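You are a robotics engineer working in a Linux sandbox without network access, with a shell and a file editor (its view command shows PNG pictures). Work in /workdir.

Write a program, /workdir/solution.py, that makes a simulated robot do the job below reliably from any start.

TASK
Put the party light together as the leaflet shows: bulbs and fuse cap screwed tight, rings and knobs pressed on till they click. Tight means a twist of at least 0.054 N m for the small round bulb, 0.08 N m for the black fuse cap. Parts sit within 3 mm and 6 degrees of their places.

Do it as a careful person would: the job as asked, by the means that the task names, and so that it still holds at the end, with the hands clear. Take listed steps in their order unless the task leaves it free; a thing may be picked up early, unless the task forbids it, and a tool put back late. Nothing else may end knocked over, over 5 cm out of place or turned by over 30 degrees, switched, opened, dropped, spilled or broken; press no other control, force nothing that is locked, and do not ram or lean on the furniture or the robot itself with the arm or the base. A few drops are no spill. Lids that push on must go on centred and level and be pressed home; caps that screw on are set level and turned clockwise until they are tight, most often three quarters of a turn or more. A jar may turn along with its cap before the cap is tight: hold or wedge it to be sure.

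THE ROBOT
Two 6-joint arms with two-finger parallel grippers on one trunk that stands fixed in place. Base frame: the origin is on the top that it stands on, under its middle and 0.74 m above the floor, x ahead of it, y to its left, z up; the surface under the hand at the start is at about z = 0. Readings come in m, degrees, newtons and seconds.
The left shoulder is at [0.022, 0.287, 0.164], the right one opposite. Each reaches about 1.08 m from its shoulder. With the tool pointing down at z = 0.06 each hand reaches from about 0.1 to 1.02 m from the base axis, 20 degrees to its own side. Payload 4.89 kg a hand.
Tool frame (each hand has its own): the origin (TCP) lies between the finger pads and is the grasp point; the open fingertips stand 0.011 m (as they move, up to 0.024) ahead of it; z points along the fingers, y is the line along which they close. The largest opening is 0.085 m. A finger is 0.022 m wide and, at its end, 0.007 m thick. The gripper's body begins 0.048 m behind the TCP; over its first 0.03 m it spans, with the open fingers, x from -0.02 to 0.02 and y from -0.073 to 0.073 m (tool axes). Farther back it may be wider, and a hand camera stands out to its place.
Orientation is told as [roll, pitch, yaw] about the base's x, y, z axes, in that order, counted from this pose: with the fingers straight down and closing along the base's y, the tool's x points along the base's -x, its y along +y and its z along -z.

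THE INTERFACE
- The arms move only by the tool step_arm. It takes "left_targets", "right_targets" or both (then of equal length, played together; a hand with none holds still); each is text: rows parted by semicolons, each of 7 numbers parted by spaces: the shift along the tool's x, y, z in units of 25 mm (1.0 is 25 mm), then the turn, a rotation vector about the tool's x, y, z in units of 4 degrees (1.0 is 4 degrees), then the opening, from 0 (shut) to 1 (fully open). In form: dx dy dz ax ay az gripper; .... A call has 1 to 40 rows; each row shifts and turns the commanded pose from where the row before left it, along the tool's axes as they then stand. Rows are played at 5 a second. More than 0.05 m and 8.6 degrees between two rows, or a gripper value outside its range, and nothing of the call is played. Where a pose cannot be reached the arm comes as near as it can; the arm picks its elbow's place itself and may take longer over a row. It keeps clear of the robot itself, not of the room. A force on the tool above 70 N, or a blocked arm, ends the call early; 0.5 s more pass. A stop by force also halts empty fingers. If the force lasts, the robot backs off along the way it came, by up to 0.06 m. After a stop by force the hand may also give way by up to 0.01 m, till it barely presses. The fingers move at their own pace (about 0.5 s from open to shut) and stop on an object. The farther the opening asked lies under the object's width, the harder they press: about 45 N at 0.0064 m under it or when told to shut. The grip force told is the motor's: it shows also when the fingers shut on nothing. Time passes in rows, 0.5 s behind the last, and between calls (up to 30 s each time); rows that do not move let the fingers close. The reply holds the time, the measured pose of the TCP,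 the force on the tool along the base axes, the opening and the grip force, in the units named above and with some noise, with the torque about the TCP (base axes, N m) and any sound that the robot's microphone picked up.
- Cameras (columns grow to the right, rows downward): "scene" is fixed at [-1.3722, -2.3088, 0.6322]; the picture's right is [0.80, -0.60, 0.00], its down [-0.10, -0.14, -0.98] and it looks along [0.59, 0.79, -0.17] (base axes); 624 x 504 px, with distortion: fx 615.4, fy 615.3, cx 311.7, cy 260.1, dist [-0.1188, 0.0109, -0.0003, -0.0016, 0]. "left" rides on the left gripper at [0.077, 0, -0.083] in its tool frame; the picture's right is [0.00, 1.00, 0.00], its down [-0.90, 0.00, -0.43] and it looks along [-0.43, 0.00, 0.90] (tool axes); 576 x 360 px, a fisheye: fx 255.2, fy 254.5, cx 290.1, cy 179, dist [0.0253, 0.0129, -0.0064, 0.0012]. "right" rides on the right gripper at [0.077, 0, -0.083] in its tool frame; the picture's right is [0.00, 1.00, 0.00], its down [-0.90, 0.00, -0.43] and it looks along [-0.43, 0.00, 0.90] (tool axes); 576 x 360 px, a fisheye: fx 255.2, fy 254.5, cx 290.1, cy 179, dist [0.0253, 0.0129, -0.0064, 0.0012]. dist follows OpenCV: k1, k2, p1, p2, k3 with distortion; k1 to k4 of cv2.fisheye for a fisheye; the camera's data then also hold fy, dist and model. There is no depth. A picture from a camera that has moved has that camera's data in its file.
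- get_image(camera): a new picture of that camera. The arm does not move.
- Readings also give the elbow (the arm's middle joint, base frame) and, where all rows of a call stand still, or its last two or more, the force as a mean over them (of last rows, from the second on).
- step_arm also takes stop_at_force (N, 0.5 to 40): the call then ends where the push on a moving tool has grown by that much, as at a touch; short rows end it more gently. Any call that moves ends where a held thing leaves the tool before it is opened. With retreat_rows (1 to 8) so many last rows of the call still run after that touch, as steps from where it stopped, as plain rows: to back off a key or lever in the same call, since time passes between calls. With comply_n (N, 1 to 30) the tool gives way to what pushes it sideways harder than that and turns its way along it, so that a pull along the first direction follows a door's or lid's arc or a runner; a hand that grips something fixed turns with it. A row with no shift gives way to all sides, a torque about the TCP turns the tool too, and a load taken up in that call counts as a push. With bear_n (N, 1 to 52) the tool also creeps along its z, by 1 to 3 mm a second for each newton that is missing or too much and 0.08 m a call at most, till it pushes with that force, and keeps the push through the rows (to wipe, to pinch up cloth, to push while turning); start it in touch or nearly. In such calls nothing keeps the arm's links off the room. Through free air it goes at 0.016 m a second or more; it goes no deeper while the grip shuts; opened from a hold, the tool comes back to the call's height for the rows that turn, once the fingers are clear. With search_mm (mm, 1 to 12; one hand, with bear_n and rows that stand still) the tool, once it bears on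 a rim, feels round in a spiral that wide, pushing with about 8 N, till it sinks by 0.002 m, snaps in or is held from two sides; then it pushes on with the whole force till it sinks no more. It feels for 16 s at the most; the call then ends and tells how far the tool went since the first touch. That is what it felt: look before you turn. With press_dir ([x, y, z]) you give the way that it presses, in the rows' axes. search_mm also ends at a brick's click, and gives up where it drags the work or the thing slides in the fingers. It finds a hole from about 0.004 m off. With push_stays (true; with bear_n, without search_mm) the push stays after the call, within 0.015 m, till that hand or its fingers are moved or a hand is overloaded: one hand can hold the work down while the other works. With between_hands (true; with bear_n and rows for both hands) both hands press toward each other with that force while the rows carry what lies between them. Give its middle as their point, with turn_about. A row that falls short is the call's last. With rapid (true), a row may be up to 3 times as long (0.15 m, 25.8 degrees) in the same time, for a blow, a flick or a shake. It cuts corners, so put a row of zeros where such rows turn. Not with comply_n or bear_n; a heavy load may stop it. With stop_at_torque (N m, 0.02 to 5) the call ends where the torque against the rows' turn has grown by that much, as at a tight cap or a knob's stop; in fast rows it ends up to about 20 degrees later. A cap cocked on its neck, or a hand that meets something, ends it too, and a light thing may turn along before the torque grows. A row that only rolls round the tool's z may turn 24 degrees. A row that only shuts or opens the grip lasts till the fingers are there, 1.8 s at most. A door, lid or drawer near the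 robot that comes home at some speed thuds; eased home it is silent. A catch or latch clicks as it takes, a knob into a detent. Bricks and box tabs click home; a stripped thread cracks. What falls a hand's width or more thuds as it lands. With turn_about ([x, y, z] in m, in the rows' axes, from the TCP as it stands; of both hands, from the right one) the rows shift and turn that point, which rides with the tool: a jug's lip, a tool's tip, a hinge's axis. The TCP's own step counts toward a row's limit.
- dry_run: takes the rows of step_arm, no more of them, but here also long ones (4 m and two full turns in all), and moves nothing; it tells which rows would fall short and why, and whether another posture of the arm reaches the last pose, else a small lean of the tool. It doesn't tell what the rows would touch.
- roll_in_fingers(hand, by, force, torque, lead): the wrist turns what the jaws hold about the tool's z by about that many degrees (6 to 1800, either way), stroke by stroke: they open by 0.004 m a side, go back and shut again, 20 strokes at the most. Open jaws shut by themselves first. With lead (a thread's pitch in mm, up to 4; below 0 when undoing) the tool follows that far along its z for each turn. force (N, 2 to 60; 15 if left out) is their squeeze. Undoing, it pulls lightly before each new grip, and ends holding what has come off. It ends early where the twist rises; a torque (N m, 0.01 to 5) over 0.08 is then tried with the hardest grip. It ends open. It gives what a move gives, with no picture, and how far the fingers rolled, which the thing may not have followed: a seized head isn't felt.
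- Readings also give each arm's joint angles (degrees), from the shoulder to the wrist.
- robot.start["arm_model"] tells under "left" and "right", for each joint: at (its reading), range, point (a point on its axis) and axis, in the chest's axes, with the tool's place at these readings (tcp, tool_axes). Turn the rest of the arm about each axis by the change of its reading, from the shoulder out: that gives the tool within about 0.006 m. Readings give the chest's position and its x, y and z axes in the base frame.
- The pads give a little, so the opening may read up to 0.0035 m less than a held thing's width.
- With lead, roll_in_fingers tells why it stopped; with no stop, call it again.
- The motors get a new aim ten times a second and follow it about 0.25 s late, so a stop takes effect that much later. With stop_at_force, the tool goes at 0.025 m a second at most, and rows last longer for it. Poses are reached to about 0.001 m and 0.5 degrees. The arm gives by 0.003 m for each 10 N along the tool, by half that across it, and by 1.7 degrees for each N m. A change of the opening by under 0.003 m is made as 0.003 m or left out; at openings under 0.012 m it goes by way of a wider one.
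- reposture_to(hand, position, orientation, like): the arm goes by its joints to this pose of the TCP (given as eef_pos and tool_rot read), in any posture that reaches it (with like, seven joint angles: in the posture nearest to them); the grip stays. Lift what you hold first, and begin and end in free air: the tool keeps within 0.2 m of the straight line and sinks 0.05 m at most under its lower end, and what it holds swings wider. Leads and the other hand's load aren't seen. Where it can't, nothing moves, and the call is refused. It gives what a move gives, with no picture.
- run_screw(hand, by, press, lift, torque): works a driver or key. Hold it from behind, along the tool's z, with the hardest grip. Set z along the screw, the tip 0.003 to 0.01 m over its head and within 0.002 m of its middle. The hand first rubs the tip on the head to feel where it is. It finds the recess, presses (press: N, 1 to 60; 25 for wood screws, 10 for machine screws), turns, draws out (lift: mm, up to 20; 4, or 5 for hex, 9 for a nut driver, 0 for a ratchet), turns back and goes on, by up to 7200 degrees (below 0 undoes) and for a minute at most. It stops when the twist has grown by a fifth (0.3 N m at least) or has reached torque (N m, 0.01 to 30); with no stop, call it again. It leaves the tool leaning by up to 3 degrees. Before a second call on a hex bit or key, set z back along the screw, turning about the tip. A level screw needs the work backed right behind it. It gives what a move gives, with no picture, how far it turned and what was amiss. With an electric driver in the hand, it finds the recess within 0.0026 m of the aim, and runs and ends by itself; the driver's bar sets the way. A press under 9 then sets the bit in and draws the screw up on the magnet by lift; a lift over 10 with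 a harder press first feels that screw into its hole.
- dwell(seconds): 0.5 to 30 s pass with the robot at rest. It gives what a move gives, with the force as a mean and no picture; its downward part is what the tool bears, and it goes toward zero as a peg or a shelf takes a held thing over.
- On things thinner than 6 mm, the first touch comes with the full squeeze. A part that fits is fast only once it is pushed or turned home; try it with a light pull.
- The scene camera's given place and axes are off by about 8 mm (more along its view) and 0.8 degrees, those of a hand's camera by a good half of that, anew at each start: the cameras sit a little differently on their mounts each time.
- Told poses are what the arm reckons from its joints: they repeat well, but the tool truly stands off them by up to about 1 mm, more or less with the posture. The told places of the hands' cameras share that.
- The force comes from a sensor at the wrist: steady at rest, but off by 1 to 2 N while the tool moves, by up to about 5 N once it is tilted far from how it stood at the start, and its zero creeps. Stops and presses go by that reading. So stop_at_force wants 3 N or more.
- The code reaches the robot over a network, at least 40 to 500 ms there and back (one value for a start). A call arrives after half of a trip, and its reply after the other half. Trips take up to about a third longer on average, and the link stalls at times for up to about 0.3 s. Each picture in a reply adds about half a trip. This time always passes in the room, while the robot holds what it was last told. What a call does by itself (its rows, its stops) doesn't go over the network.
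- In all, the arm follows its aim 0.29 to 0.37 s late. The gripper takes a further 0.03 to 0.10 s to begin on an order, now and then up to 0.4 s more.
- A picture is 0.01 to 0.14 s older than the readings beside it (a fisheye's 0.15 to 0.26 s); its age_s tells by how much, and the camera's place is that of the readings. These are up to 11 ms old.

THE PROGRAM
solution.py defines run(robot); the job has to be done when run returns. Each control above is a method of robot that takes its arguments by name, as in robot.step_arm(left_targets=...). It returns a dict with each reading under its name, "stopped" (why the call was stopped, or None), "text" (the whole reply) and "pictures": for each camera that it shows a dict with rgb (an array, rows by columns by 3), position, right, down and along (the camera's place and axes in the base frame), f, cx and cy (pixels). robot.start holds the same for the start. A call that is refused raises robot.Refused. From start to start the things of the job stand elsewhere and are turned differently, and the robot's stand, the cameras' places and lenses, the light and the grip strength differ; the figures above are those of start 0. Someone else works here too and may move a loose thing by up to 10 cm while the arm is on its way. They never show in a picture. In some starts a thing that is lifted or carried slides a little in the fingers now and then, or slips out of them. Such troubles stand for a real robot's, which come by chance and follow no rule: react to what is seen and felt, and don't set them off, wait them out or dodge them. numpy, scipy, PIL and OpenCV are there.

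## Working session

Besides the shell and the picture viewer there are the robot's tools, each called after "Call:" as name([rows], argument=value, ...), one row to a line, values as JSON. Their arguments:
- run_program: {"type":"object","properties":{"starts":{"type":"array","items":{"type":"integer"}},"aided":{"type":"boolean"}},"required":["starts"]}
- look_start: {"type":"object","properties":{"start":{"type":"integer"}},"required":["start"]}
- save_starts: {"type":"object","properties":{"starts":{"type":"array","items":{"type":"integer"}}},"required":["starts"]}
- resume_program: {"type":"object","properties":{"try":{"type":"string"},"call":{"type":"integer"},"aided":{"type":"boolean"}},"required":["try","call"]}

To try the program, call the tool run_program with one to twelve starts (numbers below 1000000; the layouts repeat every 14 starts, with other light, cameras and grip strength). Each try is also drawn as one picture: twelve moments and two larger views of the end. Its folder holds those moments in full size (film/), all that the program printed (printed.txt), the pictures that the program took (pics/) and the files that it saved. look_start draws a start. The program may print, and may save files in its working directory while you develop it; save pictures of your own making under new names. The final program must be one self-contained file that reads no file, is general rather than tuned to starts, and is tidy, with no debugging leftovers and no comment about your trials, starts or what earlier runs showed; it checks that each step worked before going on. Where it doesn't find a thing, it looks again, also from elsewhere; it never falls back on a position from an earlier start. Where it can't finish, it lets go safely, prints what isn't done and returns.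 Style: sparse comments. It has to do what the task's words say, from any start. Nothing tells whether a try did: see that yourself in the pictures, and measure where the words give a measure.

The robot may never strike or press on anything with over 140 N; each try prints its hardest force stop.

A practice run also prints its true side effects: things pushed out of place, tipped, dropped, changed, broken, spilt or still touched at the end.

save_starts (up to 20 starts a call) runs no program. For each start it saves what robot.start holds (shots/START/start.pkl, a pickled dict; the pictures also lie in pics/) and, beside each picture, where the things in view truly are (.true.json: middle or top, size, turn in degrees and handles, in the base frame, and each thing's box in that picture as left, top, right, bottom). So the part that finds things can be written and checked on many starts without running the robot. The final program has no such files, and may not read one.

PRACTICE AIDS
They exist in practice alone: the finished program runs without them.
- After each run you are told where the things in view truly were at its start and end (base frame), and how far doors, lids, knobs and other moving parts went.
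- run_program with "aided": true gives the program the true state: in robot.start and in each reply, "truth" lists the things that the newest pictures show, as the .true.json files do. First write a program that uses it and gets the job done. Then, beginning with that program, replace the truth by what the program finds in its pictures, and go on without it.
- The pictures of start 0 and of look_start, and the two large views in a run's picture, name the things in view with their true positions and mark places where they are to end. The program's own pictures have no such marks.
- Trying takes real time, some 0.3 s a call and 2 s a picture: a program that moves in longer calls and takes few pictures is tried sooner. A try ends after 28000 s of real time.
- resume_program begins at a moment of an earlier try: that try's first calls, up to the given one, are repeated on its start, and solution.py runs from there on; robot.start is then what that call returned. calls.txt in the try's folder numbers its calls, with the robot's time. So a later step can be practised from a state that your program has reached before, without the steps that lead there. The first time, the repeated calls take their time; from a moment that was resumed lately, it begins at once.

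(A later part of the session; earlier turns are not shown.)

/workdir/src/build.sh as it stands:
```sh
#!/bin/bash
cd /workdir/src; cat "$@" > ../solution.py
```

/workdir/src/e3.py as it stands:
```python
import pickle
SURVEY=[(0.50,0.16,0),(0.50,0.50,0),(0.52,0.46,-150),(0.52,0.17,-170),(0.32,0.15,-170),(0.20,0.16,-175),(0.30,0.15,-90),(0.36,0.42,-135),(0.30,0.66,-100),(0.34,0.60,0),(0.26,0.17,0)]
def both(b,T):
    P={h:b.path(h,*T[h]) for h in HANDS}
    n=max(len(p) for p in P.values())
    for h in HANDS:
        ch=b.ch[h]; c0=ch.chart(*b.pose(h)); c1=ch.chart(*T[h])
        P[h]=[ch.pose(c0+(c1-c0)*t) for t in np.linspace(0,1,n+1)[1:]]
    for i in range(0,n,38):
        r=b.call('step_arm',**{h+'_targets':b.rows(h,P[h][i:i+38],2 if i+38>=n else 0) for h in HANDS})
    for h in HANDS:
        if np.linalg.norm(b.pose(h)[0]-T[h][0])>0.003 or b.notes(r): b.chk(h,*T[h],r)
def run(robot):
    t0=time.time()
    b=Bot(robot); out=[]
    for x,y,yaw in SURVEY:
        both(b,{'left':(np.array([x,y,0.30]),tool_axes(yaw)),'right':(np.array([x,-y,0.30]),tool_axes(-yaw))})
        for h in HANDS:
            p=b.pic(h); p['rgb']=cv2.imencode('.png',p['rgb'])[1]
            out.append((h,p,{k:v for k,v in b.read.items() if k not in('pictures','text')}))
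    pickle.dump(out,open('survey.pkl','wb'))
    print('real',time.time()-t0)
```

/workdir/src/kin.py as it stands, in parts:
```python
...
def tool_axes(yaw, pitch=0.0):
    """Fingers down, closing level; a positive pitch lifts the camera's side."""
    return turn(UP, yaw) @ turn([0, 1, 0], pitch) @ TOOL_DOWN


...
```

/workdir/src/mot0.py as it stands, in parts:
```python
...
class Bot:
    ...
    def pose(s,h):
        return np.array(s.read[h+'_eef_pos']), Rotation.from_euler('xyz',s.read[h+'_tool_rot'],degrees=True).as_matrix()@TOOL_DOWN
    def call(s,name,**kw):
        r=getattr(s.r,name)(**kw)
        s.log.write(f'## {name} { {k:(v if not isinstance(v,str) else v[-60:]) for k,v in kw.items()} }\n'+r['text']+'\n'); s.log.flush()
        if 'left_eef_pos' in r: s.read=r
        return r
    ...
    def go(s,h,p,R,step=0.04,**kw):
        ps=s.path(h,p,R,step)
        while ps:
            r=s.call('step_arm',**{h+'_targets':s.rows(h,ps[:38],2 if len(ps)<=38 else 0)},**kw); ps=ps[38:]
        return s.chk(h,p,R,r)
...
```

```bash
cd /workdir; ls src tmp runs; cut -c1-260 runs/006_start9/printed.txt | head -42
```

```text
runs:
002_start1
003_start9
004_start9
005_start9
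006_start9

src:
build.sh
e2.py
e3.py
e4.py
kin.py
mot0.py
view.py

tmp:
ba.py
ba2.py
cam.py
case9cam.npy
case9read.npy
corr9.npy
dev.py
lib0.py
m1.png
m2.png
mont.py
side.py
t.py
[0.33 0.27 0.17]
    [0.4 0.  0.6] [0. 0. 0.] 
    [0.3 0.  0.5] [0. 0. 0.] 
    [-0.6 -0.1 -0.3] [0. 0. 0.] 
    [ 0.4  0.  -0.4] [0. 0. 0.] 
down
    [-0.3  0.   4.4] [0. 0. 0.] right hand out of reach, approached as far as the arm can: row 2 (row 2: the arm would meet the other arm; short by 0.004 m and 0.0 degrees)
    [-0.1  0.   4.5] [0. 0. 0.] right hand out of reach, approached as far as the arm can: row 1 (row 1: the arm would meet the other arm; short by 0.004 m and 0.0 degrees)
    [-0.1  0.   4.4] [0. 0. 0.] right hand out of reach, approached as far as the arm can: row 1 (row 1: the arm would meet the other arm; short by 0.005 m and 0.0 degrees)
    [-0.2  0.   4.4] [0. 0. 0.] right hand out of reach, approached as far as the arm can: row 1 (row 1: the arm would meet the other arm; short by 0.004 m and 0.0 degrees)
down slow
    [-0.2  0.  24.4] [0. 0. 0.] 
    [-0.3  0.3 -0.4] [0.1 0.  0. ] 
[0.33 0.01 0.17]
    [ 0.3 -0.5 -0.1] [-0.2  0.1 -0.2] 
    [ 0.   0.3 -0.2] [ 0.  -0.4  0.3] 
    [0.2 0.4 0.4] [-0.1  0.2 -0.2] 
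    [-0.8  0.3 -0.1] [-0.2  0.1 -0.2] 
down
    [ 0.3 -0.5  0.3] [ 0.4 -0.2  0.3] 
    [-0.2  0.4 -0.2] [-0.3  0.2 -0.2] 
    [ 0.  -0.8 -0.1] [0.3 0.3 0.3] 
    [ 0.7  0.6 -0.2] [-0.1 -0.3 -0.2] 
down slow
    [-0.6  0.4  1.1] [-0.3  0.1  0.3] 
    [ 0.1 -0.4 -0.6] [ 0.4 -0.3 -0.2] 
[ 0.3  -0.3   0.12]
    [-0.3 -0.4  1. ] [-0.4 -0.   0.3] 
    [ 0.8 -0.2 -0.2] [ 0.2  0.1 -0.2] 
    [-0.7  0.4  0. ] [ 0.2  0.1 -0.2] 
    [-0.1 -0.2  0. ] [-0.4 -0.   0.3] 
down
    [0.5 0.  0.9] [ 0.3 -0.2 -0.2] 
    [-0.6 -0.4 -0.2] [-0.3  0.1 -0.2] 
    [ 0.4  1.  -0.4] [0.1 0.3 0.3] 
    [-0.1 -0.3 -0.2] [-0.1 -0.3  0. ] 
down slow
    [ 0.  -0.1  0.8] [-0.  -0.2  0. ] 
    [-0.1 -0.4  0. ] [ 0.3  0.3 -0.1] 
    [ 0.   0.3 -0.3] [-0.2 -0.2  0.3] 
[0.22, -0.42, 0.03] 0 0 9 0.1 {'stopped': None, 'right hand would fall short': "row 7, 8, 9 (row 7: the arm would meet the robot's body; short by 0.018 m and 0.0 degrees; no clear posture reaches the last pose from here; it does with the tool turned by [-21.0,
[0.25, -0.42, 0.03] 0 0 8 0.1 {'stopped': None, 'right hand would fall short': "row 7, 8 (row 7: the arm would meet the robot's body; short by 0.009 m and 0.0 degrees; another posture of the arm reaches the last pose)"} right hand would fall short: row 7, 8 (r
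```

```bash
cd /workdir/src; cat > e4.py <<'E'
def run(robot):
    b=Bot(robot)
    b.go('left',[0.45,0.62,0.38],tool_axes(0))
    b.go('right',[0.33,0.01,0.17],tool_axes(60))
    def show(tag):
        q,Q=b.pose('right'); print(tag,np.round((q-[0.33,0.01,0.17])*1000,1),b.read['right_tool_rot'],b.read['right_joint angles'])
    show('arr')
    for i in range(3): b.call('dwell',seconds=0.5); show('dwell')
    for d in [1]*7+[-1]*7:
        b.call('step_arm',right_targets=f'{0.2*d/25} 0 0 0 0 0 1;0 0 0 0 0 0 1'); show(f'x{d}')
    for d in [1]*4+[-1]*4:
        b.call('step_arm',right_targets=f'0 0 0 {0.1*d/4} 0 0 1;0 0 0 0 0 0 1'); show(f'rx{d}')
    for d in [1,1,-1,-1,1,-1]:
        b.call('step_arm',right_targets=f'0 0 {d*0.8} 0 0 0 1;0 0 0 0 0 0 1'); show(f'z{d}')
    b.call('dwell',seconds=1); show('dwell')
    for d in [1,-1,1,-1]:
        b.call('step_arm',right_targets=';'.join([f'0 0 {d*0.2} 0 0 0 1']*4)+';0 0 0 0 0 0 1'); show(f'zslow{d}')
    for d in [1,-1,1,-1]:
        b.call('step_arm',right_targets=';'.join([f'{d*0.04} 0 0 0 0 0 1']*1)+';0 0 0 0 0 0 1'); show(f'x1mm{d}')
    for d in [1,-1]:
        b.call('step_arm',right_targets=';'.join([f'0 0 0 0 0 {d*5.9} 1']*3)+';0 0 0 0 0 0 1'); show(f'roll{d}')
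E
./build.sh kin.py mot0.py e4.py; tail -n +43 ../runs/006_start9/printed.txt | cut -c1-230
```

```text
[0.25, -0.42, 0.03] 90 0 11 0.1 {'stopped': None, 'right hand would fall short': "row 10, 11 (row 10: the arm would meet the robot's body; short by 0.018 m and 6.0 degrees; another posture of the arm reaches the last pose)"} right
[0.28, -0.42, 0.03] 0 0 7 0.1 {'stopped': None, 'right hand would fall short': "row 7 (row 7: the arm would meet the robot's body; short by 0.024 m and 0.0 degrees; no clear posture reaches the last pose from here; it does with th
[0.28, -0.42, 0.03] 90 0 11 0.1 {'stopped': None, 'right hand would fall short': "row 11 (row 11: the arm would meet the robot's body; short by 0.023 m and 8.0 degrees; no clear posture reaches the last pose from here; it does wit
[0.3, -0.42, 0.03] 90 0 11 0.1 {'stopped': None, 'right hand would fall short': "row 11 (row 11: the arm would meet the robot's body; short by 0.007 m and 2.0 degrees; no clear posture reaches the last pose from here; it does with
[0.2, -0.42, 0.03] 0 25 8 0.1 {'stopped': None, 'every row is in reach': ''} every row is in reach
[0.18, -0.42, 0.03] 0 35 9 0.1 {'stopped': None, 'every row is in reach': ''} every row is in reach
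[0.1, -0.1, 0.03] 0 0 11 0.1 {'stopped': None, 'every row is in reach': ''} every row is in reach
[0.05, 0.0, 0.1] 0 0 14 0.1 {'stopped': None, 'right hand would fall short': "row 14 (row 14: the arm would meet the robot's body; short by 0.039 m and 0.0 degrees; no clear posture reaches the last pose from here; it does with th
[0.2, 0.25, 0.1] 0 0 22 0.1 {'stopped': None, 'right hand would fall short': 'row 21, 22 (row 21: the arm would meet the other arm; short by 0.023 m and 0.0 degrees; no clear posture reaches the last pose from here)'} right hand w
```

Call:
run_program(starts=[9])

```text
start 9: the program ran to its end; ended at 57 s after 44 calls; force stops 0; side effects: none; picture: runs/007_start9/film.png
truly, at the start (base frame, m): party light case middle [0.305, 0.14, 0.039], turned -90.0 degrees; lamp reflector middle [0.294, 0.515, 0.007], turned -39.0 degrees; red lamp dome middle [0.422, 0.6, 0.026], turned 69.0 degrees; lamp reflector middle [0.428, 0.461, 0.007], turned 104.0 degrees; yellow lamp dome middle [0.333, 0.408, 0.026], turned -70.0 degrees; lamp reflector middle [0.112, 0.232, 0.007], turned -29.0 degrees; green lamp dome middle [0.131, 0.578, 0.026], turned -80.0 degrees; lamp reflector middle [0.17, 0.385, 0.007], turned 73.0 degrees; blue lamp dome middle [0.442, 0.277, 0.026], turned 95.0 degrees; cartridge fuse middle [0.216, -0.309, 0.021], turned -91.0 degrees; small round bulb middle [0.096, 0.153, 0.01], turned 177.0 degrees; chrome dome ring middle [0.585, -0.135, 0.007], turned 73.0 degrees; small round bulb middle [0.335, -0.27, 0.01], turned 148.0 degrees; chrome dome ring middle [0.452, -0.129, 0.007], turned -122.0 degrees; small round bulb middle [0.071, 0.093, 0.01], turned -23.0 degrees; chrome dome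 ring middle [0.328, -0.125, 0.007], turned -154.0 degrees
truly, at the end (base frame, m): party light case middle [0.305, 0.14, 0.039], turned -90.0 degrees; lamp reflector middle [0.294, 0.515, 0.007], turned -39.0 degrees; red lamp dome middle [0.422, 0.6, 0.026], turned 69.0 degrees; lamp reflector middle [0.428, 0.461, 0.007], turned 104.0 degrees; yellow lamp dome middle [0.333, 0.408, 0.026], turned -70.0 degrees; lamp reflector middle [0.112, 0.232, 0.007], turned -29.0 degrees; green lamp dome middle [0.131, 0.578, 0.026], turned -80.0 degrees; lamp reflector middle [0.17, 0.385, 0.007], turned 73.0 degrees; blue lamp dome middle [0.442, 0.277, 0.026], turned 95.0 degrees; small round bulb middle [0.096, 0.153, 0.01], turned 177.0 degrees; chrome dome ring middle [0.585, -0.135, 0.007], turned 73.0 degrees; small round bulb middle [0.335, -0.27, 0.01], turned 148.0 degrees; chrome dome ring middle [0.452, -0.129, 0.007], turned -122.0 degrees; small round bulb middle [0.071, 0.093, 0.01], turned -23.0 degrees; chrome dome ring middle [0.328, -0.125, 0.007], turned -154.0 degrees; small round bulb middle [0.403, -0.24, 0.01], turned 70.0 degrees
0.0] [42.5, 5.1, 0.0, 111.5, 116.7, 89.9, -17.5]
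x-1 [-0.4 -0.6  0. ] [0.1, -0.1, 60.0] [42.5, 5.1, 0.0, 111.5, 116.7, 89.9, -17.5]
x-1 [-0.4 -0.6  0. ] [0.1, -0.1, 60.0] [42.5, 5.1, 0.0, 111.5, 116.7, 89.9, -17.5]
x-1 [-0.4 -0.6  0. ] [0.1, -0.1, 60.0] [42.5, 5.1, 0.0, 111.5, 116.7, 89.9, -17.5]
x-1 [-0.4 -0.6  0. ] [0.1, -0.1, 60.0] [42.5, 5.1, 0.0, 111.5, 116.7, 89.9, -17.5]
rx1 [-0.4 -0.6  0. ] [0.1, -0.1, 60.0] [42.5, 5.1, 0.0, 111.5, 116.7, 89.9, -17.5]
rx1 [-0.4 -0.6  0. ] [0.1, -0.1, 60.0] [42.5, 5.1, 0.0, 111.5, 116.7, 89.9, -17.5]
rx1 [ 0.5 -0.5  0. ] [-0.3, 0.2, 60.0] [42.7, 5.4, 0.0, 111.1, 116.4, 90.4, -17.4]
rx1 [ 0.5 -0.5  0. ] [-0.3, 0.2, 60.0] [42.7, 5.4, 0.0, 111.1, 116.4, 90.3, -17.4]
rx-1 [ 0.5 -0.5  0. ] [-0.3, 0.2, 60.0] [42.7, 5.4, 0.0, 111.1, 116.4, 90.3, -17.4]
rx-1 [ 0.5 -0.5  0. ] [-0.3, 0.2, 60.0] [42.7, 5.4, 0.0, 111.1, 116.4, 90.3, -17.4]
rx-1 [ 0.5 -0.5  0. ] [-0.3, 0.2, 60.0] [42.7, 5.4, 0.0, 111.1, 116.4, 90.3, -17.4]
rx-1 [ 0.5 -0.5  0. ] [0.1, -0.1, 60.0] [42.4, 5.2, 0.0, 111.4, 116.7, 89.9, -17.6]
z1 [  0.2  -0.4 -19.4] [0.1, -0.1, 60.0] [42.5, 6.5, 0.0, 113.1, 119.7, 89.9, -17.5]
z1 [  0.   -0.2 -39.9] [0.1, -0.1, 60.0] [42.5, 8.1, 0.0, 114.8, 123.0, 89.9, -17.5]
z-1 [  0.1  -0.2 -19.6] [0.1, -0.1, 60.0] [42.5, 6.5, 0.0, 113.1, 119.8, 89.9, -17.5]
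z-1 [ 0.  -0.5  0.5] [0.1, -0.1, 60.0] [42.5, 5.1, 0.0, 111.4, 116.6, 89.9, -17.5]
z1 [ -0.1  -0.5 -19.7] [0.1, -0.1, 60.0] [42.5, 6.5, 0.0, 113.1, 119.8, 89.9, -17.5]
z-1 [-0.4 -0.7  0.6] [0.1, -0.1, 60.0] [42.5, 5.1, 0.0, 111.4, 116.6, 89.9, -17.5]
dwell [-0.3 -0.7  0.6] [0.1, -0.1, 60.0] [42.5, 5.1, 0.0, 111.4, 116.6, 89.9, -17.6]
zslow1 [ -0.2  -0.7 -19.4] [0.1, -0.1, 60.0] [42.5, 6.5, 0.0, 113.2, 119.7, 89.9, -17.5]
zslow-1 [0.2 0.1 0.4] [0.1, -0.1, 60.0] [42.5, 5.2, 0.0, 111.3, 116.6, 89.9, -17.5]
zslow1 [ -0.4  -0.3 -19.5] [0.1, -0.1, 60.0] [42.6, 6.5, 0.0, 113.1, 119.8, 89.9, -17.5]
zslow-1 [0.2 0.1 0.6] [0.1, -0.1, 60.0] [42.5, 5.2, 0.0, 111.3, 116.6, 89.9, -17.5]
x1mm1 [-0.5 -1.3  0.6] [0.1, -0.1, 60.0] [42.5, 5.0, 0.0, 111.5, 116.6, 89.9, -17.6]
x1mm-1 [ 0.  -0.4  0.3] [0.1, -0.1, 60.0] [42.5, 5.2, 0.0, 111.4, 116.6, 89.9, -17.5]
x1mm1 [-1.  -0.7  0.5] [0.1, -0.1, 60.0] [42.5, 5.1, 0.0, 111.5, 116.6, 89.9, -17.5]
x1mm-1 [ 0.2 -0.4  0.2] [0.1, -0.1, 60.0] [42.5, 5.2, 0.0, 111.4, 116.6, 89.9, -17.5]
roll1 [ 0.2 -0.4  0.1] [0.0, -0.1, -10.7] [42.6, 5.2, 0.0, 111.4, 116.7, 90.1, 53.3]
roll-1 [ 0.2 -0.4  0. ] [0.1, -0.1, 60.0] [42.5, 5.2, 0.0, 111.4, 116.7, 89.9, -17.5]
```

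```bash
cd /workdir; cat runs/007_start9/printed.txt; cd src; ./build.sh kin.py mot0.py e3.py
```

```text
arr [-0.3 -0.3  0.3] [0.1, -0.1, 60.1] [42.5, 5.1, 0.0, 111.4, 116.6, 89.9, -17.5]
dwell [-0.2 -0.4  0.3] [0.1, -0.1, 60.0] [42.5, 5.1, 0.0, 111.4, 116.6, 89.9, -17.5]
dwell [-0.3 -0.4  0.3] [0.1, -0.1, 60.0] [42.5, 5.1, 0.0, 111.4, 116.6, 89.9, -17.5]
dwell [-0.3 -0.4  0.3] [0.1, -0.1, 60.0] [42.5, 5.1, 0.0, 111.4, 116.6, 89.9, -17.5]
x1 [-0.3 -0.4  0.3] [0.1, -0.1, 60.0] [42.5, 5.1, 0.0, 111.4, 116.6, 89.9, -17.5]
x1 [-0.2 -0.4  0.3] [0.1, -0.1, 60.0] [42.5, 5.1, 0.0, 111.4, 116.6, 89.9, -17.5]
x1 [-0.3 -0.4  0.3] [0.1, -0.1, 60.0] [42.5, 5.1, 0.0, 111.4, 116.6, 89.9, -17.5]
x1 [-0.3 -0.4  0.3] [0.1, -0.1, 60.0] [42.5, 5.1, 0.0, 111.4, 116.6, 89.9, -17.5]
x1 [-0.2 -0.4  0.3] [0.1, -0.1, 60.0] [42.5, 5.1, 0.0, 111.4, 116.6, 89.9, -17.5]
x1 [-0.1 -1.3  0.3] [0.1, -0.1, 60.0] [42.4, 5.0, 0.0, 111.5, 116.6, 89.9, -17.6]
x1 [-0.9 -1.6  0.4] [0.1, -0.1, 60.0] [42.5, 4.9, 0.0, 111.6, 116.7, 89.9, -17.6]
x-1 [-0.9 -1.6  0.4] [0.1, -0.1, 60.0] [42.5, 4.9, 0.0, 111.6, 116.7, 89.9, -17.6]
x-1 [-0.9 -1.6  0.4] [0.1, -0.1, 60.0] [42.5, 4.9, 0.0, 111.6, 116.7, 89.9, -17.6]
x-1 [-0.4 -0.6  0. ] [0.1, -0.1, 60.0] [42.5, 5.1, 0.0, 111.5, 116.7, 89.9, -17.5]
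x-1 [-0.4 -0.6  0. ] [0.1, -0.1, 60.0] [42.5, 5.1, 0.0, 111.5, 116.7, 89.9, -17.5]
x-1 [-0.4 -0.6  0. ] [0.1, -0.1, 60.0] [42.5, 5.1, 0.0, 111.5, 116.7, 89.9, -17.5]
x-1 [-0.4 -0.6  0. ] [0.1, -0.1, 60.0] [42.5, 5.1, 0.0, 111.5, 116.7, 89.9, -17.5]
x-1 [-0.4 -0.6  0. ] [0.1, -0.1, 60.0] [42.5, 5.1, 0.0, 111.5, 116.7, 89.9, -17.5]
rx1 [-0.4 -0.6  0. ] [0.1, -0.1, 60.0] [42.5, 5.1, 0.0, 111.5, 116.7, 89.9, -17.5]
rx1 [-0.4 -0.6  0. ] [0.1, -0.1, 60.0] [42.5, 5.1, 0.0, 111.5, 116.7, 89.9, -17.5]
rx1 [ 0.5 -0.5  0. ] [-0.3, 0.2, 60.0] [42.7, 5.4, 0.0, 111.1, 116.4, 90.4, -17.4]
rx1 [ 0.5 -0.5  0. ] [-0.3, 0.2, 60.0] [42.7, 5.4, 0.0, 111.1, 116.4, 90.3, -17.4]
rx-1 [ 0.5 -0.5  0. ] [-0.3, 0.2, 60.0] [42.7, 5.4, 0.0, 111.1, 116.4, 90.3, -17.4]
rx-1 [ 0.5 -0.5  0. ] [-0.3, 0.2, 60.0] [42.7, 5.4, 0.0, 111.1, 116.4, 90.3, -17.4]
rx-1 [ 0.5 -0.5  0. ] [-0.3, 0.2, 60.0] [42.7, 5.4, 0.0, 111.1, 116.4, 90.3, -17.4]
rx-1 [ 0.5 -0.5  0. ] [0.1, -0.1, 60.0] [42.4, 5.2, 0.0, 111.4, 116.7, 89.9, -17.6]
z1 [  0.2  -0.4 -19.4] [0.1, -0.1, 60.0] [42.5, 6.5, 0.0, 113.1, 119.7, 89.9, -17.5]
z1 [  0.   -0.2 -39.9] [0.1, -0.1, 60.0] [42.5, 8.1, 0.0, 114.8, 123.0, 89.9, -17.5]
z-1 [  0.1  -0.2 -19.6] [0.1, -0.1, 60.0] [42.5, 6.5, 0.0, 113.1, 119.8, 89.9, -17.5]
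z-1 [ 0.  -0.5  0.5] [0.1, -0.1, 60.0] [42.5, 5.1, 0.0, 111.4, 116.6, 89.9, -17.5]
z1 [ -0.1  -0.5 -19.7] [0.1, -0.1, 60.0] [42.5, 6.5, 0.0, 113.1, 119.8, 89.9, -17.5]
z-1 [-0.4 -0.7  0.6] [0.1, -0.1, 60.0] [42.5, 5.1, 0.0, 111.4, 116.6, 89.9, -17.5]
dwell [-0.3 -0.7  0.6] [0.1, -0.1, 60.0] [42.5, 5.1, 0.0, 111.4, 116.6, 89.9, -17.6]
zslow1 [ -0.2  -0.7 -19.4] [0.1, -0.1, 60.0] [42.5, 6.5, 0.0, 113.2, 119.7, 89.9, -17.5]
zslow-1 [0.2 0.1 0.4] [0.1, -0.1, 60.0] [42.5, 5.2, 0.0, 111.3, 116.6, 89.9, -17.5]
zslow1 [ -0.4  -0.3 -19.5] [0.1, -0.1, 60.0] [42.6, 6.5, 0.0, 113.1, 119.8, 89.9, -17.5]
zslow-1 [0.2 0.1 0.6] [0.1, -0.1, 60.0] [42.5, 5.2, 0.0, 111.3, 116.6, 89.9, -17.5]
x1mm1 [-0.5 -1.3  0.6] [0.1, -0.1, 60.0] [42.5, 5.0, 0.0, 111.5, 116.6, 89.9, -17.6]
x1mm-1 [ 0.  -0.4  0.3] [0.1, -0.1, 60.0] [42.5, 5.2, 0.0, 111.4, 116.6, 89.9, -17.5]
x1mm1 [-1.  -0.7  0.5] [0.1, -0.1, 60.0] [42.5, 5.1, 0.0, 111.5, 116.6, 89.9, -17.5]
x1mm-1 [ 0.2 -0.4  0.2] [0.1, -0.1, 60.0] [42.5, 5.2, 0.0, 111.4, 116.6, 89.9, -17.5]
roll1 [ 0.2 -0.4  0.1] [0.0, -0.1, -10.7] [42.6, 5.2, 0.0, 111.4, 116.7, 90.1, 53.3]
roll-1 [ 0.2 -0.4  0. ] [0.1, -0.1, 60.0] [42.5, 5.2, 0.0, 111.4, 116.7, 89.9, -17.5]
```

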